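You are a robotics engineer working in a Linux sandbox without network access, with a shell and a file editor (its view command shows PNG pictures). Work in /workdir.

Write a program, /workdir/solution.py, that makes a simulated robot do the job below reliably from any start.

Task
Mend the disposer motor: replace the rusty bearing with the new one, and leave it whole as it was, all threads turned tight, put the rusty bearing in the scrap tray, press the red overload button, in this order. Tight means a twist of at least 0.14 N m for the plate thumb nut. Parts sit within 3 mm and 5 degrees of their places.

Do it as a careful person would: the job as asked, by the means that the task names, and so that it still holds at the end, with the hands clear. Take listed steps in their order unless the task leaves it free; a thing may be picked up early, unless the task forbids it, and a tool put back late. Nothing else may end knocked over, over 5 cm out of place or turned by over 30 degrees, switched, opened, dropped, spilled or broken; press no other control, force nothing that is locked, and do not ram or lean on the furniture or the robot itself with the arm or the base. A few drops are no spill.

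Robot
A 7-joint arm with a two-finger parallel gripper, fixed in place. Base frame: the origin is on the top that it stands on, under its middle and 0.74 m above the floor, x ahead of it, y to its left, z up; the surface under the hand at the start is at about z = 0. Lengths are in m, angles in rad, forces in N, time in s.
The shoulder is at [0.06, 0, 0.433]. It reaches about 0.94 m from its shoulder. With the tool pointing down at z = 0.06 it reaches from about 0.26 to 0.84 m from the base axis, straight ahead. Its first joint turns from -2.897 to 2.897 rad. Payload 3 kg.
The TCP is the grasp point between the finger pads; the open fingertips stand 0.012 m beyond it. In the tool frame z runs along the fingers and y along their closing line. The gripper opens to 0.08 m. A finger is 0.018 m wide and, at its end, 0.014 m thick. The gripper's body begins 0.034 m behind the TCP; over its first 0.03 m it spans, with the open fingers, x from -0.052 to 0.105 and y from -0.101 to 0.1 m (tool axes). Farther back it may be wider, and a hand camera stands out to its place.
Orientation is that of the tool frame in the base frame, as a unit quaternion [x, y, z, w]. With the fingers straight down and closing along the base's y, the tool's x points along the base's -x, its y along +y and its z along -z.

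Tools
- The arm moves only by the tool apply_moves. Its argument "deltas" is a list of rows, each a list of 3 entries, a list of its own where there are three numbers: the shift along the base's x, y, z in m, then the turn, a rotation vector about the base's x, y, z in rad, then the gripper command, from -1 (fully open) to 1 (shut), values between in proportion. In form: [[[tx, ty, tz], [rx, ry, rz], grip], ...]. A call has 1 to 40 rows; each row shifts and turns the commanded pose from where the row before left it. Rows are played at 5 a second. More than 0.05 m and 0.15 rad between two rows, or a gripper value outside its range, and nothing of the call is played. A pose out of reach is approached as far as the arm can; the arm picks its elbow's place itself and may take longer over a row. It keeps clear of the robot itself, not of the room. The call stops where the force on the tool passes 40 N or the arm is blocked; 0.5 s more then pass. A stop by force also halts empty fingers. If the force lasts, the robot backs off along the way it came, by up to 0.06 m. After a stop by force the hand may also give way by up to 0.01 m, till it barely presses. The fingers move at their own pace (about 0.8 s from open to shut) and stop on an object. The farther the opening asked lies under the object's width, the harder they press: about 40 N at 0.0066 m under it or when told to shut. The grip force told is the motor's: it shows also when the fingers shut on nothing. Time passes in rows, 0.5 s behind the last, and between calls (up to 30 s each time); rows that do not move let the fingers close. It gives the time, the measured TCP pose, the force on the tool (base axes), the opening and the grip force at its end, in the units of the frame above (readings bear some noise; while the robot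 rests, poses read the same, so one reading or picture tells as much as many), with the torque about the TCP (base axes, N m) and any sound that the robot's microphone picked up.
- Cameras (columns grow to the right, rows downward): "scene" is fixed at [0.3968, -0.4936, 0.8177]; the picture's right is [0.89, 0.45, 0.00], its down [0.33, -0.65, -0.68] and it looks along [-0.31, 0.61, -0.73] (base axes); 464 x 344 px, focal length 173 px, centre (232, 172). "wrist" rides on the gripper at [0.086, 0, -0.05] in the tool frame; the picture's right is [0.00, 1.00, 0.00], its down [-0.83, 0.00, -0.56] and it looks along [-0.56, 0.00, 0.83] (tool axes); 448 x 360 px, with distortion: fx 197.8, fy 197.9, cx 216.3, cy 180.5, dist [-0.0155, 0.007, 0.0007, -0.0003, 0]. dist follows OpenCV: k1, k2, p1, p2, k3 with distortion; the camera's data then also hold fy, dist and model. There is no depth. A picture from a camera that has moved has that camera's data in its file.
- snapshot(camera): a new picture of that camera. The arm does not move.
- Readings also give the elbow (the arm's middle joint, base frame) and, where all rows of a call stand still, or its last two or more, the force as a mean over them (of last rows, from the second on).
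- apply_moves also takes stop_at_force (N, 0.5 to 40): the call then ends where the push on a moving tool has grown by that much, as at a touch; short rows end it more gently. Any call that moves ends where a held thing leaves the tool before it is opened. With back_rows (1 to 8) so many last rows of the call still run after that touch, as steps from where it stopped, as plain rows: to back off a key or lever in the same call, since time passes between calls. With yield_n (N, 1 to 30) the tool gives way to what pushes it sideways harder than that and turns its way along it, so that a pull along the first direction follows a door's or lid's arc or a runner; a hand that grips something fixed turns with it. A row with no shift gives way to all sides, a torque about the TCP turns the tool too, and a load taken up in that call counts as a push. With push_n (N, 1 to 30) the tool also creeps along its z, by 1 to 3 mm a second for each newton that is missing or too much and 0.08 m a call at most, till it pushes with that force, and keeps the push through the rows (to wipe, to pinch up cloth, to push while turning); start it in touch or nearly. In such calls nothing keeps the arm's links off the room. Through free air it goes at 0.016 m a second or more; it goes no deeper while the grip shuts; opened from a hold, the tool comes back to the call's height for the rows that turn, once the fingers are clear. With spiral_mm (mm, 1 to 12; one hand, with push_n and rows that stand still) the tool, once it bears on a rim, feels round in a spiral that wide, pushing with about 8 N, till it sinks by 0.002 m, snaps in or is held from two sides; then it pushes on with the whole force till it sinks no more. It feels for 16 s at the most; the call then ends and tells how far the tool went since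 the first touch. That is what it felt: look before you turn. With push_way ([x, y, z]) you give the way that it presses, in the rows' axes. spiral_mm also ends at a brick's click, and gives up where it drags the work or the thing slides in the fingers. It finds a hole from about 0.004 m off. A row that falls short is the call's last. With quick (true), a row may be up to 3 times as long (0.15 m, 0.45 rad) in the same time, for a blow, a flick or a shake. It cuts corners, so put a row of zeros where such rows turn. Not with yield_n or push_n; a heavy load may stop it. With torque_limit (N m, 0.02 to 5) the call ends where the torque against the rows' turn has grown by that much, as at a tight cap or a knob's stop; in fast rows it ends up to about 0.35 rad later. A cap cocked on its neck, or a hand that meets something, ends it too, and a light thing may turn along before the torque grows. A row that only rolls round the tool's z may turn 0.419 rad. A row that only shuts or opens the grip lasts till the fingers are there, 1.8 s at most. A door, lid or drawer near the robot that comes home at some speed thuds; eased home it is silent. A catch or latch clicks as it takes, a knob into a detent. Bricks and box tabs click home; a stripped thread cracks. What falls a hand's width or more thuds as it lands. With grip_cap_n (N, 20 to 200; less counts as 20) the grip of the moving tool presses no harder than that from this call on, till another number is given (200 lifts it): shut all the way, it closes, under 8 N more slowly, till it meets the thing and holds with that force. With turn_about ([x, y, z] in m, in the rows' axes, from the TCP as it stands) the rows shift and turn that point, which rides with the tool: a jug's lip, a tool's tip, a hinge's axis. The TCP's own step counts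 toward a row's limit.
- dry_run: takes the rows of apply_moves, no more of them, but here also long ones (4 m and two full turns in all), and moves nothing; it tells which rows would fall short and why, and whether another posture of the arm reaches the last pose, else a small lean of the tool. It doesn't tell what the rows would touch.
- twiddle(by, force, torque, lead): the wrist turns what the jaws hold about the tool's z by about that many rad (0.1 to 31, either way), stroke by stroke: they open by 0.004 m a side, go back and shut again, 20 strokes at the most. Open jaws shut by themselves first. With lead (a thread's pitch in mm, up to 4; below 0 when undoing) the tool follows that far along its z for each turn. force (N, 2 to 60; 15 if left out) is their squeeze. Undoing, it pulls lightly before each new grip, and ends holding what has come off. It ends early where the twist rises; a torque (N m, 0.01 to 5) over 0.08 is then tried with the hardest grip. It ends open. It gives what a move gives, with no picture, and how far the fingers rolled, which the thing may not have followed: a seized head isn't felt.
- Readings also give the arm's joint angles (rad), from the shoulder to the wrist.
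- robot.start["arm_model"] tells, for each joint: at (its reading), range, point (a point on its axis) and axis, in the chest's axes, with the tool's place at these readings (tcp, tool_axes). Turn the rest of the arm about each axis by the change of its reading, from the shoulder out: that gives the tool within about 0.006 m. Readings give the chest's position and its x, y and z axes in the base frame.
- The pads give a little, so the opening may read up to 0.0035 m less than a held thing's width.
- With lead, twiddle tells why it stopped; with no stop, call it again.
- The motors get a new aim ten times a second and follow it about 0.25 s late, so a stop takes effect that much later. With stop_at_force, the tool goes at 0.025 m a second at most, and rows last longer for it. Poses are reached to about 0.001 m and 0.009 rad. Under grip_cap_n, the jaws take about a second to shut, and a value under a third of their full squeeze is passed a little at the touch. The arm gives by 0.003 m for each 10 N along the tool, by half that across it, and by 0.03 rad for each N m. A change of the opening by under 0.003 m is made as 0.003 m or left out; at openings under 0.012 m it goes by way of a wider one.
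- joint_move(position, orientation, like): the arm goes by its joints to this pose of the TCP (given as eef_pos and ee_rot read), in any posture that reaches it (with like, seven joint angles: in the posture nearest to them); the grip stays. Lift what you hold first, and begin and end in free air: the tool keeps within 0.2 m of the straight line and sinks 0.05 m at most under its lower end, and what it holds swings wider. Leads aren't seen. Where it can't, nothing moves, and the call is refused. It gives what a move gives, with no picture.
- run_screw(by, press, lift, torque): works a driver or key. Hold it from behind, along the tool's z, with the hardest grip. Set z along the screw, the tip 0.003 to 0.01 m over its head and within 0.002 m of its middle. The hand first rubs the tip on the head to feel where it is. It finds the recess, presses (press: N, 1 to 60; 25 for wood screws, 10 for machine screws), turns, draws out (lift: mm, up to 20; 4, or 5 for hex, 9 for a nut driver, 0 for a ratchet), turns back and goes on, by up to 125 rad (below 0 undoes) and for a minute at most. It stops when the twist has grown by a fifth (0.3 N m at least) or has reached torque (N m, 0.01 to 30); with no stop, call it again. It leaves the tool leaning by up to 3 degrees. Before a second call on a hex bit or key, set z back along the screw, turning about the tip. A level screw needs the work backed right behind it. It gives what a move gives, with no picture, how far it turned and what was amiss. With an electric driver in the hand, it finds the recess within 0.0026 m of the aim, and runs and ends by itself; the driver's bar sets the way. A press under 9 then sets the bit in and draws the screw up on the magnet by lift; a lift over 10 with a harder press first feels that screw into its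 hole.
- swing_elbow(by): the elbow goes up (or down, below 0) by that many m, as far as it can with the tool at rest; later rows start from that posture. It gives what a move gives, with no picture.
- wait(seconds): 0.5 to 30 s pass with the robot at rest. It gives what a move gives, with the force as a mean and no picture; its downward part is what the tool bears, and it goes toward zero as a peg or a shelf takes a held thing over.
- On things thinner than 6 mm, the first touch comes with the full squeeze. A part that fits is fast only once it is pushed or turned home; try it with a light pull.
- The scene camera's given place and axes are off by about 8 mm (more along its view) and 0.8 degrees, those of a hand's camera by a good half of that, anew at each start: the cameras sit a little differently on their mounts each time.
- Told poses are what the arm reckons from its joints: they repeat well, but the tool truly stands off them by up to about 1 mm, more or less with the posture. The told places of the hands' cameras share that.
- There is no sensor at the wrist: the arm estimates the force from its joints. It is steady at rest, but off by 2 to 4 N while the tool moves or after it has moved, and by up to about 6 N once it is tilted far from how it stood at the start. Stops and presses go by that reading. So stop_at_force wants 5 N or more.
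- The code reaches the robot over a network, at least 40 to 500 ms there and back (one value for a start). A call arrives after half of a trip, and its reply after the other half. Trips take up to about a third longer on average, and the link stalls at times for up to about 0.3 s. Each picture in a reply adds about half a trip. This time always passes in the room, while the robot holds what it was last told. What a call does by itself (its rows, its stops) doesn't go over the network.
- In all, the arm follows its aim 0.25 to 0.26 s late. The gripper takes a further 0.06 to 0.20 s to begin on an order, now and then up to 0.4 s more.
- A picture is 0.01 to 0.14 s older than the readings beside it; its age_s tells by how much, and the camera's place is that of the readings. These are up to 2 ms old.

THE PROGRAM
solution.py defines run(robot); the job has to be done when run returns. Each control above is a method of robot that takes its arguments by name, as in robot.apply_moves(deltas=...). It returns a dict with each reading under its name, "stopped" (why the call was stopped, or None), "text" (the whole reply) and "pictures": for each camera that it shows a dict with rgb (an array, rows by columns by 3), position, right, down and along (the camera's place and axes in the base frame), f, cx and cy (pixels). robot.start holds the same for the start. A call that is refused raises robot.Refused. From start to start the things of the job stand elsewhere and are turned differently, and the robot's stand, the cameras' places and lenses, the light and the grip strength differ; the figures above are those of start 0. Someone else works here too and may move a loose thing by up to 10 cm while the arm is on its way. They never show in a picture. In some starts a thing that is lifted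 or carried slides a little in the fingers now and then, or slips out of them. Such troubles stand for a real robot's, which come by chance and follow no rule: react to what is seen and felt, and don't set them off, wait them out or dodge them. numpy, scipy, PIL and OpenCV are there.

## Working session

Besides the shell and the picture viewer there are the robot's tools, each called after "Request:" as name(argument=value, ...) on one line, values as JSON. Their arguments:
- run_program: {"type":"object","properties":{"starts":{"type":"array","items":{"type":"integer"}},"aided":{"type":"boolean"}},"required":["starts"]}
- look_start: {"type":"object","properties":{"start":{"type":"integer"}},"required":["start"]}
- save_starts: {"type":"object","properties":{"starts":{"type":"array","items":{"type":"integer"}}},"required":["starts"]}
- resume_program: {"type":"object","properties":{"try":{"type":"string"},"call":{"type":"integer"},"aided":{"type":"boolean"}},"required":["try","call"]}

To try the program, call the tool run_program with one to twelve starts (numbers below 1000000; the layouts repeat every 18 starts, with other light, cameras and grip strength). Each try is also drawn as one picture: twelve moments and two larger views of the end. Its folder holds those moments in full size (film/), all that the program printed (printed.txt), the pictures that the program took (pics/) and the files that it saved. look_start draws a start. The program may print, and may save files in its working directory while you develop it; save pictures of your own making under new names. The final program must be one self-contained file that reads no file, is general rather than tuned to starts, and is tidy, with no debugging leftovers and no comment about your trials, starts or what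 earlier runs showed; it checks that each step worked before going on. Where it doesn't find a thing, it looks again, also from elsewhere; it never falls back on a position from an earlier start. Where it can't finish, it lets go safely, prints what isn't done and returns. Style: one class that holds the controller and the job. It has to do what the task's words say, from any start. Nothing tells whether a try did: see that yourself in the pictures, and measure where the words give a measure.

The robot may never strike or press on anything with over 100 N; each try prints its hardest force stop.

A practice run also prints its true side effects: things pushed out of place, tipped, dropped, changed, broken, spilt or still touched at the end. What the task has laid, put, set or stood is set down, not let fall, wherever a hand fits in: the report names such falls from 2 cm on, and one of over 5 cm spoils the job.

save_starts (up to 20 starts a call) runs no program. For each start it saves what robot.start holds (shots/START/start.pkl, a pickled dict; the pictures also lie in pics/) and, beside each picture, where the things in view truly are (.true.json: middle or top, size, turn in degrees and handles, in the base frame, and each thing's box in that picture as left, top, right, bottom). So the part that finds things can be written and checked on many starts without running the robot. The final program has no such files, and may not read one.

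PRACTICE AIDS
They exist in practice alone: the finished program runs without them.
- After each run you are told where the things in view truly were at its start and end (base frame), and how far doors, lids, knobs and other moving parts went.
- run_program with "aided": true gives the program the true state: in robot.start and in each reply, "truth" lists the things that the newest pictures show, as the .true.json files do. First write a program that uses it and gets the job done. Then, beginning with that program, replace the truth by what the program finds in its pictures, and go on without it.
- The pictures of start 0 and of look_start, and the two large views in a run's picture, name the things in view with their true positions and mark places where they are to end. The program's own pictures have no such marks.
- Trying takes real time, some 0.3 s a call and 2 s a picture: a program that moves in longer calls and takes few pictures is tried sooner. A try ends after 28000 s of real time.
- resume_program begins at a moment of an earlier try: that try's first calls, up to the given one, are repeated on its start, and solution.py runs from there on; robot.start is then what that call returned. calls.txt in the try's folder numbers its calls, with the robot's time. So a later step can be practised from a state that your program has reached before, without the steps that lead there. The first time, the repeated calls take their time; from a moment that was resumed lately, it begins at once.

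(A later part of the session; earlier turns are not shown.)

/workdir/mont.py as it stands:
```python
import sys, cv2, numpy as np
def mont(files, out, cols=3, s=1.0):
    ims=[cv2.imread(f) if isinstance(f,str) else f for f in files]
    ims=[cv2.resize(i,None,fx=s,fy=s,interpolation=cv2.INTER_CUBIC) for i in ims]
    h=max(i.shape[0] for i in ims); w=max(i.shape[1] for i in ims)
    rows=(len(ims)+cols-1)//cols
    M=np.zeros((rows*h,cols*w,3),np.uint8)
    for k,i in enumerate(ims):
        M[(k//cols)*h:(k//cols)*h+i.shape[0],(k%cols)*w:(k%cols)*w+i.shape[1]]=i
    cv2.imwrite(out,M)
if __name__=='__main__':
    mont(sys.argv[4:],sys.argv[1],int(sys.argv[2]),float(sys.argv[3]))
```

```bash
cd /workdir && ls && ls src runs && cat src/00_head.py src/10_motion.py
```

```text
cal.pkl
dev.py
geo.py
lib_x.py
mont.py
pics
runs
shots
sl.sh
solution.py
src
start0
t1.py
t2.py
truth18.json
v
x1.py
runs:
002_start3
003_start3
004_start3
005_start3
006_start3
007_start12
008_start3
009_start3
010_start18
010_start19
010_start20
010_start22
010_start23
010_start24
010_start27
010_start28
010_start29
010_start32
010_start33
010_start34

src:
00_head.py
10_motion.py
20_vision.py
30_find.py
"""Mends the disposer motor: swaps its bearing, closes it, scraps the old bearing, resets it."""

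import cv2
import numpy as np
from scipy.optimize import least_squares
from scipy.spatial.transform import Rotation

# Hue, its spread (degrees) and least saturation.
COLOURS = {
    "red": (0, 10, 0.45),
    "rust": (18, 12, 0.35),
    "bronze": (36, 10, 0.42),
    "brass": (44, 10, 0.42),
    "blue": (218, 20, 0.3),
}
EDGE_NOISE = 1.0

# Shapes, in metres from the middle of their underside. Circles are (x, y, z, radius), boxes are
# level rectangles (x0, x1, y0, y1, z), solids are upright cylinders (x, y, low, high, radius) that
# hide what lies behind them, and spots are coloured rings (x, y, z, radius, colour).
BEARING = {
    "circles": [(0, 0, 0.011, 0.0175), (0, 0, 0.011, 0.015), (0, 0, 0.011, 0.0105),
                (0, 0, 0.011, 0.008), (0, 0, 0, 0.0175)],
    "solids": [(0, 0, 0, 0.0107, 0.0172)],
    "width": 0.035, "height": 0.011, "grasp": 0.0138,
}
PARTS = {
    "nut": {
        "circles": [(0, 0, 0.0117, 0.0105), (0, 0, 0.0107, 0.0033), (0, 0, 0.002, 0.0107)],
        "solids": [(0, 0, 0.002, 0.0104, 0.0103)],
        "spots": [(0, 0, 0.0117, 0.008, "brass")],
        "width": 0.0213, "height": 0.012, "grasp": 0.0142,
    },
    "collar": {
        "circles": [(0, 0, 0.012, 0.013), (0, 0, 0.012, 0.008), (0, 0, 0, 0.013)],
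        "solids": [(0, 0, 0, 0.0117, 0.0127)],
        "spots": [(0, 0, 0.012, 0.0105, "bronze")],
        "width": 0.026, "height": 0.012, "grasp": 0.014,
    },
    "rusty bearing": dict(BEARING, spots=[(0, 0, 0.011, 0.0162, "rust")],
                          circles=[(0, 0, 0.011, 0.0175), (0, 0, 0.011, 0.008), (0, 0, 0, 0.0175)]),
    "new bearing": dict(BEARING, spots=[(0, 0, 0.011, 0.0128, "blue")]),
    "plate": {
        "circles": [(0, 0, 0.004, 0.081), (0, 0, 0.019, 0.023), (0, 0, 0.019, 0.0111),
                    (0, 0, 0.004, 0.023), (0.03, -0.052, 0.004, 0.007), (-0.026, 0.052, 0.0094, 0.0082)],
        "boxes": [(-0.026, 0.014, -0.064, -0.04, 0.0043)],
        "solids": [(0, 0, 0.004, 0.0185, 0.0225)],
        "spots": [(0.0065, -0.0465, 0.0043, 0.001, "red")],
        "width": 0.0448, "height": 0.019, "grasp": 0.0175, "keyed": True,
    },
}
BUTTON = np.array([0.03, -0.052, 0.159])
BUTTON_TRAVEL = 0.004
HOUSING = {
    "circles": [],
    "boxes": [(-0.095, 0.095, -0.09, 0.09, 0.017)],
    "solids": [(0, 0, 0.017, 0.149, 0.0805), (0.03, -0.052, 0.15, 0.1585, 0.005)],
    "spots": [(*BUTTON, 0.002, "red")],
    "keyed": True,
}
OPEN_TOP = [(0, 0, 0.15, 0.081), (0, 0, 0.15, 0.077), (0, 0, 0.166, 0.0065), (*BUTTON, 0.005)]
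STUD, POST_TOP = 0.069, 0.166
SEATS = {
    "bearing": np.array([0, 0, 0.126]),
    "collar": np.array([0, 0, 0.137]),
    "plate": np.array([0, 0, 0.15]),
    "near stud": np.array([-STUD, 0, 0.154]),
    "far stud": np.array([STUD, 0, 0.154]),
}
MOTOR_RADIUS, MOTOR_HEIGHT, BOARD_TOP = 0.081, 0.17, 0.017
TRAY_FLOOR, SCRAP_RIM = 0.004, 0.022
THREAD_PITCH_MM, THREAD_RUN = 1.0, 0.006
TIGHT_TORQUE = 0.2

# The robot: its shoulder axis, its stand's plate, and boxes round the hand in the tool frame.
SHOULDER = np.array([0.06, 0.0])
STAND = np.array([[-0.2, -0.13, 0.07], [0.146, 0.213, 0.1]])
HAND = [((-0.022, -0.101, -0.07), (0.022, 0.101, -0.034)),
        ((-0.031, -0.101, -0.105), (0.031, 0.101, -0.07)),
        ((-0.052, -0.03, -0.09), (-0.03, 0.03, -0.045)),
        ((0.078, -0.013, -0.072), (0.105, 0.013, -0.046)),
        ((-0.045, -0.045, -0.26), (0.045, 0.045, -0.105))]
FINGERTIP, FINGER_HALF_WIDTH = 0.012, 0.009
CAMERA_OFFSET, CAMERA_LEAN = 0.086, 0.57
WRIST_TURN = (-1.65, 3.25)
TRANSIT, NEAREST = 0.215, 0.315


class MotorMender:
    """The arm's controller, its eyes and the job."""

    def __init__(self, robot):
        self.robot = robot
        self.state = robot.start
        self.gap = robot.start["finger_gap"]
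        self.mount = np.zeros(6)
        self.calibrated = False
        self.motor = None
        self.fitted = {"bearing": "rusty bearing", "collar": "collar", "plate": "plate",
                       "near stud": "nut", "far stud": "nut"}
        self.lying = []
        self.held = None
        self.tray = None
        self.bench = None
        self.hand = np.vstack([
            np.stack(np.meshgrid(*[np.linspace(a, b, int((b - a) / 0.02) + 2) for a, b in zip(*box)]),
                     -1).reshape(-1, 3) for box in HAND])
        self.follow_arm()

    # ------------------------------------------------------------------ the arm
    # A stance is [x, y, z, yaw, lean]: at yaw 0 the camera is on the base's side of the fingers,
    # and a lean above 0 raises the camera's side.

    @staticmethod
    def attitude(yaw, lean):
        return Rotation.from_euler("ZY", [yaw, lean + np.pi])

    @staticmethod
    def polar(point):
        x, y = np.asarray(point)[:2] - SHOULDER
        return np.hypot(x, y), np.arctan2(y, x)

    @staticmethod
    def heading(angle):
        return np.array([np.cos(angle), np.sin(angle)])

    @property
    def tcp(self):
        return np.array(self.state["eef_pos"], float)

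    @property
    def tool(self):
        return Rotation.from_quat(self.state["ee_rot"])

    def follow_arm(self):
        """Takes the measured pose for the commanded one."""
        axes = self.tool.as_matrix()
        yaw = np.arctan2(-axes[0, 1], axes[1, 1])
        by_joint = self.polar(self.tcp)[1] - self.state["joint angles"][6]
        yaw += 2 * np.pi * np.round((by_joint - yaw) / (2 * np.pi))
        self.aim = np.r_[self.tcp, yaw, np.arctan2(axes[2, 0], -axes[2, 2])]
        self.aim_turn = self.tool

    def wrist_yaws(self, point, yaws):
        """Those of the yaws, give or take whole turns, that the wrist can take at the point."""
        base = self.polar(point)[1] + WRIST_TURN[0]
        turned = base + (np.asarray(yaws, float) - base) % (2 * np.pi)
        return [yaw for yaw in turned if yaw - base < WRIST_TURN[1] - WRIST_TURN[0]]

    def rows(self, path, step, twist=0.14):
        grip = float(np.clip(1 - self.gap / 0.04, -1, 1))
        rows, stance, turn = [], self.aim, self.aim_turn
        for goal in path:
            change = np.asarray(goal) - stance
            count = int(max(np.linalg.norm(change[:3]) / step, np.linalg.norm(change[3:]) / twist)) + 1
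            for k in range(1, count + 1):
                following = self.attitude(*(stance + change * k / count)[3:])
                rows.append([(change[:3] / count).tolist(), (following * turn.inv()).as_rotvec().tolist(), grip])
                turn = following
            stance = np.asarray(goal)
        return rows

    def reachable(self, path):
        rows = self.rows(path, 0.12, 0.6)
        return len(rows) <= 40 and "fall short" not in self.robot.dry_run(deltas=rows)["text"]

    def play(self, rows, **options):
        """Plays rows; tells whether they all ran. Raises LookupError when the held part is lost."""
        whole = True
        for first in range(0, len(rows), 40):
            self.state = self.robot.apply_moves(deltas=rows[first:first + 40], **options)
            if self.state["stopped"] or "out of reach" in self.state["text"]:
                whole = False
                break
        if not whole:
            self.follow_arm()
        if self.held and ("left the" in self.state["text"] or not self.gripping(self.held)):
            raise LookupError(f"the {self.held} slipped out of the fingers")
        return whole

    def still(self, count):
        return [[[0, 0, 0], [0, 0, 0], float(np.clip(1 - self.gap / 0.04, -1, 1))]] * count

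    def glide(self, *path, step=0.04, **options):
        """Moves through the stances; tells whether it got to the last."""
        if self.held:
            step = min(step, 0.025)
        if not self.play(self.rows(path, step, 0.1 if self.held else 0.14) + self.still(1), **options):
            return False
        self.aim = np.array(path[-1], float)
        self.aim_turn = self.attitude(*self.aim[3:])
        return True

    def go(self, *path, step=0.04):
        if not self.glide(*path, step=step):
            raise RuntimeError(f"the arm was stopped on its way: {self.state['stopped'] or 'out of reach'}")

    def at_height(self, z):
        return np.r_[self.aim[:2], z, self.aim[3:]]

    def settle(self, tolerance=0.0004):
        """Nudges the tool until its measured pose agrees with the commanded one."""
        for _ in range(3):
            shift = self.aim[:3] - self.tcp
            turn = (self.aim_turn * self.tool.inv()).as_rotvec()
            if np.linalg.norm(shift[:2]) < tolerance and abs(shift[2]) < 0.001 and np.linalg.norm(turn) < 0.008:
                return
            self.play([[(0.8 * shift).tolist(), (0.8 * turn).tolist(), self.still(1)[0][2]]] + self.still(1))

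    def touch(self, z, force=7):
        """Goes down to the height unless something is in the way; tells whether it touched."""
        stance = self.at_height(z)
        touched = not self.glide(stance, step=0.004, stop_at_force=force)
        if touched:
            self.aim[3:] = stance[3:]
        return touched

    def jaws(self, gap):
        if gap > 0:
            self.held = None
        self.gap = min(gap, 0.08)
        self.play(self.still(3 if gap else 4))

    def gripping(self, name):
        return -0.0035 < self.state["finger_gap"] - PARTS[name]["width"] < 0.002

    def clearance(self, stance, load=0.0):
        """The room between the hand at a stance and the motor, the stand or the bench."""
        points = self.attitude(*stance[3:]).apply(self.hand) + stance[:3]
        inward = self.heading(self.polar(stance)[1])
        wrist = self.attitude(*stance[3:]).apply([0, 0, -0.207]) + stance[:3] - np.r_[0.088 * inward, 0]
        points = np.vstack([points, wrist, stance[:3] - (0, 0, FINGERTIP)])
        girth = np.zeros(len(points))
        girth[-2] = 0.06
        wide = np.linalg.norm(points[:, :2] - self.motor[:2], axis=1) - MOTOR_RADIUS
        wide[-1] -= max(load, 0.03)
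        high = points[:, 2] - MOTOR_HEIGHT
        to_motor = np.hypot(np.maximum(wide, 0), np.maximum(high, 0)) - girth
        to_stand = np.linalg.norm(np.maximum(np.maximum(STAND[0] - points, points - STAND[1]), 0), axis=1) - girth
        return min(to_motor.min(), to_stand.min(), points[:-1, 2].min() - 0.008)

    def clear_path(self, path, room, load=0.0):
        for start, end in zip(path, path[1:]):
            count = int(max(np.linalg.norm((end - start)[:3]) / 0.015, np.abs(end - start)[3:].max() / 0.15)) + 2
            if any(self.clearance(s, load) < room for s in np.linspace(start, end, count)):
                return False
        return True

    def travel(self, stance):
        """Goes to a stance: straight where that is clear, else over the motor and round the base."""
        stance = np.asarray(stance, float)
        line = np.linspace(self.aim, stance, 12)
        load = MOTOR_RADIUS if self.held == "plate" else 0.0
        radii = [self.polar(s)[0] for s in line]
        if min(radii) >= min(NEAREST, radii[0], radii[-1]) - 0.003 and \
                self.clear_path([self.aim, stance], 0.025, load):
            return self.go(stance)
        (r0, a0), (r1, a1) = self.polar(self.aim), self.polar(stance)
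        line[:, 2] = np.linspace(max(self.aim[2], TRANSIT), max(stance[2], TRANSIT), len(line))
        for s, r, a in zip(line, np.linspace(r0, r1, len(line)), np.linspace(a0, a1, len(line))):
            s[:2] = SHOULDER + max(r, min(NEAREST, r0 + 0.02, r1 + 0.02)) * self.heading(a)
        return self.go(*line[[0, 3, 6, 9, 11]], stance)

    def best_yaw(self, point, yaws=None):
        """The yaw for an upright hand at the point with enough room and little turning."""
        if yaws is None:
            yaws = self.polar(point)[1] + np.arange(-1.5, 3.2, 0.25)
        easy = self.polar(point)[1] + 0.4
        return max(self.wrist_yaws(point, yaws),
                   key=lambda yaw: min(self.clearance(np.r_[point, yaw, 0]), 0.03) - 0.002 * abs(yaw - easy))

    def look(self):
        view = self.develop(self.robot.snapshot(camera="wrist")["pictures"]["wrist"], self.state["finger_gap"])
        view["tool"] = self.tool.as_matrix()
        return view

    def look_down(self, point, height=0.37):
        """A view from straight over a point, or from as near to that as the arm gets."""
        radius, angle = self.polar(point)
        place = SHOULDER + np.clip(radius + 0.045, 0.26, 0.62) * self.heading(angle)
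        self.travel([*place, height, angle, CAMERA_LEAN])
        return self.look()
```

```bash
cd /workdir && cat src/20_vision.py src/30_find.py; cat dev.py
```

```text
    # ------------------------------------------------------------------ pictures

    @staticmethod
    def develop(picture, gap=0.08):
        """A picture with its colour cast removed, as Lab and as hue and saturation."""
        rgb = picture["rgb"].astype(np.float32) / 255
        soft = cv2.GaussianBlur(rgb, (0, 0), 1.5)[::3, ::3].reshape(-1, 3)
        top = soft.max(1)
        grey = soft[(top > 0.15) & (top < 0.95) & (top - soft.min(1) < 0.3 * top)]
        if len(grey) > 200:
            rgb = rgb / np.median(grey / grey.mean(1, keepdims=True), axis=0).astype(np.float32)
        rgb = np.clip(rgb, 0, 1)
        hsv = cv2.cvtColor(cv2.GaussianBlur(rgb, (0, 0), 0.7), cv2.COLOR_RGB2HSV)
        return {
            "lab": cv2.GaussianBlur(cv2.cvtColor(rgb, cv2.COLOR_RGB2Lab), (0, 0), 0.6),
            "hsv": hsv,
            "axes": Rotation.from_matrix(
                np.column_stack([picture[k] for k in ("right", "down", "along")])).as_matrix(),
            "origin": np.array(picture["position"], float),
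            "focal": (picture["f"], picture.get("fy", picture["f"])),
            "centre": (picture["cx"], picture["cy"]),
            "dist": picture.get("dist", np.zeros(5)),
            "gap": gap,
        }

    def camera(self, view, mount=None):
        """The camera's true place and axes: the told ones with the mount's error taken out."""
        if view["gap"] is None:
            return view["origin"], view["axes"]
        mount = self.mount if mount is None else mount
        return (view["origin"] + view["axes"] @ mount[:3],
                view["axes"] @ Rotation.from_rotvec(mount[3:]).as_matrix())

    def project(self, view, points, mount=None):
        origin, axes = self.camera(view, mount)
        local = (np.asarray(points) - origin) @ axes
        depth = np.maximum(local[..., 2], 1e-4)
        x, y = np.clip(local[..., 0] / depth, -3, 3), np.clip(local[..., 1] / depth, -3, 3)
        k1, k2, p1, p2, k3 = view["dist"]
        rr = x * x + y * y
        scale = 1 + rr * (k1 + rr * (k2 + rr * k3))
        u = x * scale + 2 * p1 * x * y + p2 * (rr + 2 * x * x)
        v = y * scale + 2 * p2 * x * y + p1 * (rr + 2 * y * y)
        return np.stack([u, v], -1) * view["focal"] + view["centre"]

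    @staticmethod
    def in_sight(view, pixels):
        """Which pixels lie inside the picture and clear of the fingers."""
        rows, cols = view["lab"].shape[:2]
        u, v = pixels[..., 0], pixels[..., 1]
        seen = (u > 3) & (u < cols - 4) & (v > 3) & (v < rows - 4)
        if view["gap"] is not None:
            x = np.abs(u - view["centre"][0]) / view["focal"][0]
            y = (v - view["centre"][1]) / view["focal"][1]
            inner = 5 * view["gap"]
            fingers = (y > 0.28) & (x > inner - 0.07) & (x < inner + 0.24 + 1.3 * (y - 0.28))
            seen &= ~fingers & (y < 0.78)
        return seen

    @staticmethod
    def sample(image, pixels):
        """The image's values at these pixels, interpolated."""
        flat = pixels.reshape(-1, 2).astype(np.float32)
        count = len(flat)
        flat = np.resize(flat, (count // 1024 + 1, 1024, 2))
        values = cv2.remap(image, flat, None, cv2.INTER_LINEAR, borderMode=cv2.BORDER_REPLICATE)
        return values.reshape(-1, *image.shape[2:])[:count].reshape(pixels.shape[:-1] + image.shape[2:])

    @staticmethod
    def tint(view, colour):
        """How well each pixel has the named colour, from 0 to 1."""
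        hue, spread, least = COLOURS[colour]
        h, s, v = cv2.split(view["hsv"])
        off = np.abs((h - hue + 180) % 360 - 180)
        return (np.clip((spread - off) / 5 + 1, 0, 1) * np.clip((s - least) / 0.12 + 1, 0, 1)
                * np.clip(v / 0.05 - 1, 0, 1)).astype(np.float32)

    # ------------------------------------------------------------------ outlines

    @staticmethod
    def outline(shape):
        """Points along a shape's edges and the edges' directions, in the shape's frame."""
        points, tangents = [], []
        for x, y, z, radius in shape["circles"]:
            angle = np.linspace(0, 2 * np.pi, int(np.clip(radius * 3500, 28, 130)), endpoint=False)
            cos, sin = np.cos(angle), np.sin(angle)
            points.append(np.column_stack([x + radius * cos, y + radius * sin, z + 0 * cos]))
            tangents.append(np.column_stack([-sin, cos, 0 * cos]))
        for x0, x1, y0, y1, z in shape.get("boxes", ()):
            corners = np.array([[x0, y0, z], [x1, y0, z], [x1, y1, z], [x0, y1, z]])
            for start, side in zip(corners, np.roll(corners, -1, 0) - corners):
                length = np.linalg.norm(side)
                share = np.linspace(0.07, 0.93, int(np.clip(length * 400, 8, 30)))
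                points.append(start + share[:, None] * side)
                tangents.append(np.tile(side / length, (len(share), 1)))
        return np.vstack(points), np.vstack(tangents)

    @staticmethod
    def turn(pose):
        """The rotation of a pose [x, y, z, yaw, tilt about x, tilt about y]."""
        return (Rotation.from_rotvec([pose[4], pose[5], 0]) * Rotation.from_euler("z", pose[3])).as_matrix()

    def placed(self, pose, points):
        return np.asarray(points) @ self.turn(pose).T + pose[:3]

    def edges(self, view, shape, pose, mount=None, held=False):
        """The outline points that the view can show, with their pixels and the normals there."""
        points, tangents = self.outline(shape)
        eye = (self.camera(view, mount)[0] - pose[:3]) @ self.turn(pose)
        seen = np.ones(len(points), bool)
        slope = (eye - points)[:, :2] / np.maximum(eye[2] - points[:, 2:], 1e-4)
        for x, y, low, high, radius in shape["solids"]:
            first = np.maximum(low - points[:, 2], 0.0003)
            last = high - points[:, 2]
            offset = points[:, :2] - (x, y)
            rise = np.clip(-(offset * slope).sum(1) / ((slope ** 2).sum(1) + 1e-9), first, last)
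            seen &= (last < first) | (np.linalg.norm(offset + slope * rise[:, None], axis=1) > radius)
        pixels = self.project(view, self.placed(pose, points), mount)
        along = self.project(view, self.placed(pose, points + 1e-4 * tangents), mount) - pixels
        normals = along[:, ::-1] * (1, -1) / (np.linalg.norm(along, axis=1, keepdims=True) + 1e-12)
        if held:
            seen &= (np.abs(normals[:, 1]) > 0.45) | (np.hypot(*points[:, :2].T) < 0.4 * view["gap"])
        else:
            seen &= self.in_sight(view, pixels)
        return points[seen], pixels[seen], normals[seen]

    def contrast(self, view, pixels, normals, reach):
        """The colour step across each pixel along its normal, per pixel of distance."""
        step = self.sample(view["lab"], pixels + reach * normals) - self.sample(view["lab"], pixels - reach * normals)
        return np.linalg.norm(step, axis=-1) / (2 * reach)

    def snap(self, view, shape, pose, spread, step, held=False):
        """The pose, shifted within the spread, at which the outline lies best on the picture's edges."""
        points, _, normals = self.edges(view, shape, pose, held=held)
        if len(points) < 12:
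            return pose
        thin = slice(None, None, len(points) // 220 + 1)
        points, normals = self.placed(pose, points[thin]), normals[thin]
        ticks = [np.arange(-int(s / step), int(s / step) + 1) * step for s in spread]
        shifts = np.stack(np.meshgrid(*ticks), -1).reshape(-1, 3)
        if held:
            shifts = shifts @ view["tool"].T
        pixels = self.project(view, points + shifts[:, None])
        score = np.tanh(self.contrast(view, pixels, normals, 1.0) / 4).mean(1)
        return pose + np.r_[shifts[np.argmax(score)], 0, 0, 0]

    def measure(self, view, shape, pose, reach, mount=None, held=False):
        """For each outline point, the nearest clear edge of the picture along its normal."""
        points, pixels, normals = self.edges(view, shape, pose, mount, held)
        if not len(points):
            return points, pixels, normals, np.zeros(0)
        offsets = np.arange(-reach - 0.5, reach + 0.6, 0.5)
        across = pixels[:, None] + offsets[:, None] * normals[:, None]
        steps = self.contrast(view, across, normals[:, None], 0.6)
        peak = (steps[:, 1:-1] >= steps[:, :-2]) & (steps[:, 1:-1] > steps[:, 2:])
        merit = peak * np.tanh(steps[:, 1:-1] / 8) * np.exp(-0.5 * (offsets[1:-1] / (0.6 * reach)) ** 2)
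        index = np.arange(len(points))
        best = merit.argmax(1)
        before, top, after = (steps[index, best + k] for k in range(3))
        exact = offsets[best + 1] + 0.25 * np.clip((after - before) / (2 * top - before - after + 1e-6), -1, 1)
        weight = peak[index, best] * np.clip((top - 0.8) / 2.5, 0, 1)
        return points, pixels + exact[:, None] * normals, normals, weight

    def fit(self, views, shape, pose, slack, reaches=(3, 2, 1.5, 1.5), mount_slack=np.zeros(6), held=False):
        """Fits a shape's pose, and the camera's mount if that has slack, to the edges in the views.

        Returns the pose, the mount and the share of the outline that lies on an edge.
        """
        start = np.r_[pose, self.mount]
        slack = np.r_[slack, mount_slack]
        basis = np.eye(12)
        if held:
            tool = views[0]["tool"]
            basis[:3, :3], basis[4:6, 4:6] = tool, tool[:2, :2]
        basis = (basis * slack)[:, slack > 0]
        unknown = np.zeros(basis.shape[1])
        share = 0.0
        for reach in reaches:
            state = start + basis @ unknown
            found = [self.measure(view, shape, state[:6], reach, state[6:], held) for view in views]
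            weight = np.concatenate([f[3] for f in found])
            if len(weight) < 12:
                return pose, self.mount, 0.0

            def misses(values):
                trial = start + basis @ values
                return np.concatenate([
                    ((self.project(view, self.placed(trial[:6], f[0]), trial[6:]) - f[1]) * f[2]).sum(1)
                    for view, f in zip(views, found)])

            miss = misses(unknown)
            slopes = np.column_stack([(misses(unknown + 0.01 * e) - miss) / 0.01 for e in np.eye(len(unknown))])
            for _ in range(6):
                firm = weight / (1 + (miss / (0.22 * reach)) ** 2) / EDGE_NOISE ** 2
                change = -np.linalg.solve(slopes.T @ (firm[:, None] * slopes) + np.eye(len(unknown)),
                                          slopes.T @ (firm * miss) + unknown)
                unknown, miss = unknown + change, miss + slopes @ change
            share = float(np.mean(weight * (np.abs(miss) < 0.7)))
        state = start + basis @ unknown
        return state[:6], state[6:], share
    # ------------------------------------------------------------------ finding things

    def plan_view(self, view, centre, half, z, cell):
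        """The pixels of a level square grid round the centre, and the grid's points."""
        ticks = np.arange(-int(half / cell), int(half / cell) + 1) * cell
        x, y = np.meshgrid(centre[0] + ticks, centre[1] + ticks)
        points = np.stack([x, y, np.full_like(x, z)], -1)
        return self.project(view, points).astype(np.float32), points

    def round_places(self, view, shape, centre, radius, floor, count):
        """The places where the shape's top circles fit the picture's edges best."""
        circles = [c for c in shape["circles"] if c[:2] == (0, 0)]
        z = circles[0][2]
        radii = [c[3] for c in circles if abs(c[2] - z) < 0.0015]
        origin = self.camera(view)[0]
        cell = max(radius / 170, 0.8 * (origin[2] - floor - z) / view["focal"][0], max(radii) / 40)
        pixels, points = self.plan_view(view, centre, radius + max(radii), floor + z, cell)
        lab = cv2.GaussianBlur(self.sample(view["lab"], pixels), (0, 0), 0.8)
        gy, gx = np.gradient(lab, axis=(0, 1))
        norm = self.in_sight(view, pixels) / ((gx * gx + gy * gy).sum(-1) + 1.5 ** 2)
        ticks = np.arange(-int(max(radii) / cell) - 3, int(max(radii) / cell) + 4)
        x, y = np.meshgrid(ticks, ticks)
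        ring = sum(np.exp(-0.5 * (np.hypot(x, y) - r / cell) ** 2) for r in radii)
        angle = 2 * np.arctan2(y, x)
        score = sum(cv2.filter2D((field * norm).astype(np.float32), -1, ring * wave / ring.sum(),
                                 borderType=cv2.BORDER_CONSTANT)
                    for field, wave in (((gx * gx - gy * gy).sum(-1), np.cos(angle)),
                                        (2 * (gx * gy).sum(-1), np.sin(angle))))
        if not shape.get("keyed"):
            spot = shape["spots"][0]
            band = np.exp(-0.5 * (np.hypot(x, y) - spot[3] / cell) ** 2)
            tint = self.sample(self.tint(view, spot[4]), pixels)
            score *= 0.2 + cv2.filter2D(tint, -1, band / band.sum())
        score[np.linalg.norm(points[..., :2] - centre[:2], axis=-1) > radius] = 0
        peaks = np.argwhere((score == cv2.dilate(score, np.ones((9, 9)))) & (score > 0.04))
        peaks = sorted(peaks, key=lambda p: -score[tuple(p)])[:count]
        return [points[tuple(p)][:2] for p in peaks]

    def colour_match(self, view, shape, poses):
        """How well the shape's coloured spots are matched at each pose."""
        x, y, z, radius, colour = shape["spots"][0]
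        angle = np.linspace(0, 2 * np.pi, 24, endpoint=False)
        ring = np.column_stack([x + radius * np.cos(angle), y + radius * np.sin(angle), z + 0 * angle])
        pixels = self.project(view, [self.placed(pose, ring) for pose in poses])
        return self.sample(self.tint(view, colour), pixels).mean(1)

    def best_turn(self, view, shape, pose):
        """The pose turned so that the shape's off-centre marks lie on the picture's."""
        points, tangents = self.outline(dict(shape, circles=[c for c in shape["circles"] if c[:2] != (0, 0)]))
        poses = [np.r_[pose[:3], yaw, 0, 0] for yaw in np.arange(-np.pi, np.pi, 0.035)]
        pixels = self.project(view, [self.placed(p, points) for p in poses])
        along = self.project(view, [self.placed(p, points + 1e-4 * tangents) for p in poses]) - pixels
        normals = along[..., ::-1] * (1, -1) / (np.linalg.norm(along, axis=-1, keepdims=True) + 1e-12)
        edge = (np.tanh(self.contrast(view, pixels, normals, 1.5) / 3) * self.in_sight(view, pixels)).mean(1)
        return poses[int(np.argmax(edge + 0.3 * self.colour_match(view, shape, poses)))]

    def sightings(self, view, shape, centre, radius, floor=0.0, count=4):
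        """Poses of the shape near the centre in a view, each with its quality, the best first."""
        keyed = shape.get("keyed", False)
        rough = 0.003 if self.calibrated and view["gap"] is not None else 0.012
        found = []
        for place in self.round_places(view, shape, centre, radius, floor, count):
            pose = np.r_[place, floor, 0, 0, 0]
            if keyed:
                pose = self.best_turn(view, shape, pose)
                pose = self.snap(view, shape, pose, (rough, rough, rough), rough / 3)
            pose, _, share = self.fit([view], shape, pose, [0.004, 0.004, rough, 0.05 * keyed, 0, 0])
            match = self.colour_match(view, shape, [pose])[0]
            shown = self.in_sight(view, self.project(view, self.placed(pose, self.outline(shape)[0]))).mean()
            if share > 0.35 and match > 0.3 and shown > 0.55:
                found.append((share * min(1.0, match + 0.4), pose))
        return sorted(found, key=lambda item: -item[0])

    def motor_shape(self):
        """The motor with the parts that are on it now."""
        shape = {key: list(value) if isinstance(value, list) else value for key, value in HOUSING.items()}
        shape["boxes"] = list(HOUSING["boxes"])
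        if "plate" not in self.fitted:
            shape["circles"] += OPEN_TOP
            return shape
        for seat in ("plate", "near stud", "far stud"):
            if seat in self.fitted:
                part, (x, _, z) = PARTS[self.fitted[seat]], SEATS[seat]
                shape["circles"] += [(c[0] + x, c[1], c[2] + z, c[3]) for c in part["circles"]]
                shape["boxes"] += [(*b[:4], b[4] + z) for b in part.get("boxes", ())]
                shape["solids"] += [(s[0] + x, s[1], s[2] + z, s[3] + z, s[4]) for s in part["solids"]]
        return shape

    def seat(self, name):
        return self.placed(self.motor, SEATS[name])

    def find_motor(self):
        """Finds the motor in the first pictures, else by looking all round, and goes over it."""
        pictures = self.robot.start["pictures"]

        def views():
            yield self.develop(pictures["wrist"], self.state["finger_gap"])
            yield self.develop(pictures["scene"], None)
            for height, lean in ((0.4, 0.0), (0.36, 0.3)):
                self.go(self.at_height(height))
                for turn in (0.0, 1.5, 3.0, -1.5):
                    if self.glide(np.r_[self.aim[:3], self.polar(self.aim)[1] + turn, lean]):
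                        yield self.look()

        shape = self.motor_shape()
        for view in views():
            for _, pose in self.sightings(view, shape, SHOULDER, 0.72, count=6)[:2]:
                if self.polar(pose)[0] < 0.3:
                    continue
                self.motor = pose
                self.go(self.at_height(min(self.aim[2], 0.4)))
                above = self.look_down(pose[:2] - 0.04 * self.heading(self.polar(pose)[1]))
                seen = self.sightings(above, shape, pose, 0.15)
                if seen and seen[0][0] > 0.5:
                    self.motor = seen[0][1] * (1, 1, 0, 1, 0, 0)
                    return above
        raise RuntimeError("the motor was not found")

    def calibrate(self):
        """Finds how the hand camera truly sits, from views of the motor with the hand turned and shifted."""
        shape = self.motor_shape()
        marks = self.outline(shape)[0][::10]
        for _ in range(3):
            angle = self.polar(self.motor)[1]
            views, pixels = [], []
            for turn, side, z in ((-1.4, 0.045, 0.25), (-0.3, -0.045, 0.23), (0.8, 0.0, 0.215),
                                  (1.9, 0.045, 0.23), (3.0, -0.045, 0.25)):
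                place = self.motor[:2] + side * self.heading(angle + np.pi / 2)
                self.travel([*place, z, angle + turn, 0])
                view = self.look()
                seen = self.sightings(view, shape, self.motor, 0.13, count=2)
                if seen:
                    pose = self.fit([view], shape, seen[0][1], [0.005, 0.005, 0.005, 0.03, 0.02, 0.02])[0]
                    views.append(view)
                    pixels.append(self.project(view, self.placed(pose, marks)))
                    self.motor = pose * (1, 1, 0, 1, 0, 0)
            if len(views) < 4:
                continue

            def misses(values):
                points = self.placed(np.r_[values[:2], 0, values[2], 0, 0], marks)
                return np.concatenate([(self.project(view, points, values[3:]) - seen).ravel()
                                       for view, seen in zip(views, pixels)] + [values[3:] / 0.005])

            guess = least_squares(misses, np.r_[self.motor[[0, 1, 3]], np.zeros(6)], loss="cauchy", x_scale=0.01).x
            self.mount = guess[3:]
            pose, self.mount, share = self.fit(
                views, shape, np.r_[guess[:2], 0, guess[2], 0, 0], [0.005, 0.005, 0, 0.03, 0.002, 0.002],
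                mount_slack=np.repeat([0.005, 0.01], 3))
            if share > 0.55:
                self.motor, self.calibrated = pose * (1, 1, 0, 1, 0, 0), True
                return
            self.mount = np.zeros(6)
        raise RuntimeError("the hand camera could not be calibrated on the motor")

    def check_motor(self, view, keep=False):
        """Measures the motor's place again; tells whether it still stands where it stood."""
        shape = self.motor_shape()
        pose, _, share = self.fit([view], shape, self.motor, [0.002, 0.002, 0.0005, 0.01, 0, 0], (4, 2.5, 1.5, 1.5))
        if share > 0.45:
            if not keep or np.linalg.norm((pose - self.motor)[:2]) > 0.0025:
                self.motor = pose * (1, 1, 0, 1, 0, 0)
            return True
        for height in (None, 0.33, 0.4):
            if height:
                view = self.look_down(self.motor, height)
            seen = self.sightings(view, shape, self.motor, 0.2)
            if seen and seen[0][0] > 0.4:
                self.motor = seen[0][1] * (1, 1, 0, 1, 0, 0)
                return False
        raise RuntimeError("the motor is not where it stood and was not found again")

    def find_tray(self, view, centre, radius):
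        """The middle of the red scrap tray in a view, or None."""
        cell = 0.002
        pixels, points = self.plan_view(view, centre, radius + 0.09, SCRAP_RIM - 0.004, cell)
        red = (self.sample(self.tint(view, "red"), pixels) > 0.5) & self.in_sight(view, pixels)
        red = cv2.morphologyEx(red.astype(np.uint8), cv2.MORPH_OPEN, np.ones((3, 3)))
        for contour in sorted(cv2.findContours(red, cv2.RETR_EXTERNAL, cv2.CHAIN_APPROX_SIMPLE)[0],
                              key=cv2.contourArea, reverse=True)[:2]:
            (col, row), sides, _ = cv2.minAreaRect(contour)
            if cv2.contourArea(contour) * cell ** 2 > 0.006 and 0.085 < min(sides) * cell and max(sides) * cell < 0.16:
                return points[int(round(row)), int(round(col))][:2]
        return None

    def map_bench(self, views):
        """Maps how far each place on the bench is from its edge and from the things on it."""
        cell = 0.004
        plain, spoilt, slopes = 0, 0, []
        for view in views:
            pixels, points = self.plan_view(view, self.motor, 0.56, 0.0, cell)
            seen = self.in_sight(view, pixels) & (np.linalg.norm(points - self.camera(view)[0], axis=-1) < 0.75)
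            lab = self.sample(view["lab"], pixels)
            usual = np.median(lab[seen][:, 0])
            odd = (np.hypot(lab[..., 1], lab[..., 2]) > 9) | (lab[..., 0] < 0.45 * usual)
            gy, gx = np.gradient(cv2.GaussianBlur(lab[..., 0], (0, 0), 1.0))
            even = cv2.erode((seen & ~odd).astype(np.uint8), np.ones((9, 9))) > 0
            slopes.append(np.column_stack([points[even][:, :2], gx[even], gy[even]]))
            origin = self.camera(view)[0]
            for z in np.linspace(0, MOTOR_HEIGHT, 8):
                ray = points[..., :2] + (origin[:2] - points[..., :2]) * z / origin[2]
                seen &= np.linalg.norm(ray - self.motor[:2], axis=-1) > MOTOR_RADIUS + 0.012
            plain = plain | (seen & ~odd)
            spoilt = spoilt | (seen & odd)
        spoilt = cv2.morphologyEx(spoilt.astype(np.uint8), cv2.MORPH_OPEN, np.ones((2, 2)))
        spoilt = cv2.morphologyEx(spoilt, cv2.MORPH_CLOSE, cv2.getStructuringElement(cv2.MORPH_ELLIPSE, (17, 17)))
        free = (plain > 0) & (spoilt == 0)
        on_bench = [np.zeros(2), self.motor[:2]] + [item["pose"][:2] for item in self.lying]
        inside = np.full(free.shape, np.inf)
        for normal, offset in self.bench_edges(np.vstack(slopes), np.array(on_bench)):
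            inside = np.minimum(inside, offset - points[..., :2] @ normal)
        room = cv2.distanceTransform(free.astype(np.uint8), cv2.DIST_L2, 5) * cell
        self.bench = {"points": points[::2, ::2, :2].reshape(-1, 2), "room": room[::2, ::2].ravel(),
                      "inside": inside[::2, ::2].ravel()}

    @staticmethod
    def bench_edges(slopes, on_bench):
        """Long, sharp, straight lines that leave the given places well on one side."""
        best = []
        for angle in np.radians(np.arange(0, 360, 0.5)):
            normal = np.array([np.cos(angle), np.sin(angle)])
            least = (on_bench @ normal).max() + 0.1
            bins = np.round((slopes[:, :2] @ normal - least) / 0.004).astype(int) + 6
            kept = (bins >= 0) & (bins < 130)
            total = np.bincount(bins[kept], np.tanh(slopes[kept, 2:] @ normal / 0.8), 130)
            score = np.abs(total[4:-4] - (total[:-8] + total[8:]) / 2)
            best.append((score.max(), normal, least + (score.argmax() - 2) * 0.004))
        edges = []
        for score, normal, offset in sorted(best, key=lambda line: -line[0]):
            if score > 45 and all(normal @ other < 0.7 for other, _ in edges):
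                edges.append((normal, offset))
        return edges

    def free_spot(self, name, avoid=()):
        """A place on the bench for a part: near the motor, in easy reach, clear of everything."""
        points = self.bench["points"]
        half = MOTOR_RADIUS if name == "plate" else 0.03
        reach = np.linalg.norm(points - SHOULDER, axis=1)
        away = np.linalg.norm(points - self.motor[:2], axis=1)
        room = np.minimum(self.bench["room"], self.bench["inside"] - 0.01) - half
        for item in self.lying:
            other = MOTOR_RADIUS if item["name"] == "plate" else 0.025
            room = np.minimum(room, np.linalg.norm(points - item["pose"][:2], axis=1) - other - half)
        for place in avoid:
            room = np.minimum(room, np.linalg.norm(points - place, axis=1) - 0.04 - half)
        sideways = np.abs((points - self.motor[:2]) @ self.heading(self.polar(self.motor)[1] + np.pi / 2))
        usable = (room > 0.008) & (reach > 0.335) & (reach < 0.7) & (away > 0.205) & (sideways > 0.12)
        if not usable.any():
            raise RuntimeError(f"there is no free place on the bench for the {name}")
        cost = (away + 0.3 * np.abs(reach - 0.48) - 3 * np.minimum(room, 0.025)
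                - 0.7 * np.minimum(self.bench["inside"] - half, 0.1))
        return points[usable][np.argmin(cost[usable])]

    def survey(self):
        """Finds the motor, the scrap tray, the new bearing and room to lay parts down."""
        views = [self.find_motor()]
        outward = self.heading(self.polar(self.motor)[1])
        views.append(self.look_down(self.motor[:2] + 0.14 * outward))
        views.append(self.look_down(self.motor[:2] - 0.24 * outward))
        self.calibrate()
        for view in views[::-1]:
            if self.tray is None:
                self.tray = self.find_tray(view, self.motor, 0.5)
        seen = [s for view in views for s in self.sightings(view, PARTS["new bearing"], self.motor, 0.42, TRAY_FLOOR)]
        pose = max(seen, key=lambda s: s[0])[1] if seen else np.r_[self.motor[:2] - 0.24 * outward, 0, 0, 0, 0]
        self.lying.append({"name": "new bearing", "pose": np.r_[pose[:2], TRAY_FLOOR, 0, 0, 0]})
        self.map_bench(views)
        self.plate_spot = self.free_spot("plate")

import numpy as np, cv2, pickle, glob, time
from scipy.spatial.transform import Rotation
from mont import mont
np.set_printoptions(suppress=True,linewidth=200)
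def source(): return ''.join(open(f).read() for f in sorted(glob.glob('/workdir/src/*.py')))
NS={}
exec(compile(source(),'sol','exec'),NS)
globals().update({k:v for k,v in NS.items() if k.isupper()})
class Fake:
    def __init__(s,st): s.start=st
def make(st=None):
    return NS['MotorMender'](Fake(st or pickle.load(open('/workdir/shots/0/start.pkl','rb'))))
def draw(M,view,rgb,shape,pose,S=3,held=False,box=None,mount=None):
    im=cv2.resize(rgb[:,:,::-1],None,fx=S,fy=S,interpolation=cv2.INTER_CUBIC)
    _,px,_=M.edges(view,shape,pose,mount,held=held)
    for p in px: cv2.circle(im,tuple(np.round((p+.5)*S-.5).astype(int)),1,(0,255,0),-1)
    if box is not None:
        c=px.mean(0) if len(px) else np.array([216,180]); a=np.clip((c-box/2).astype(int),0,[448-box,360-box])*S; im=im[a[1]:a[1]+box*S,a[0]:a[0]+box*S]
    return im
```

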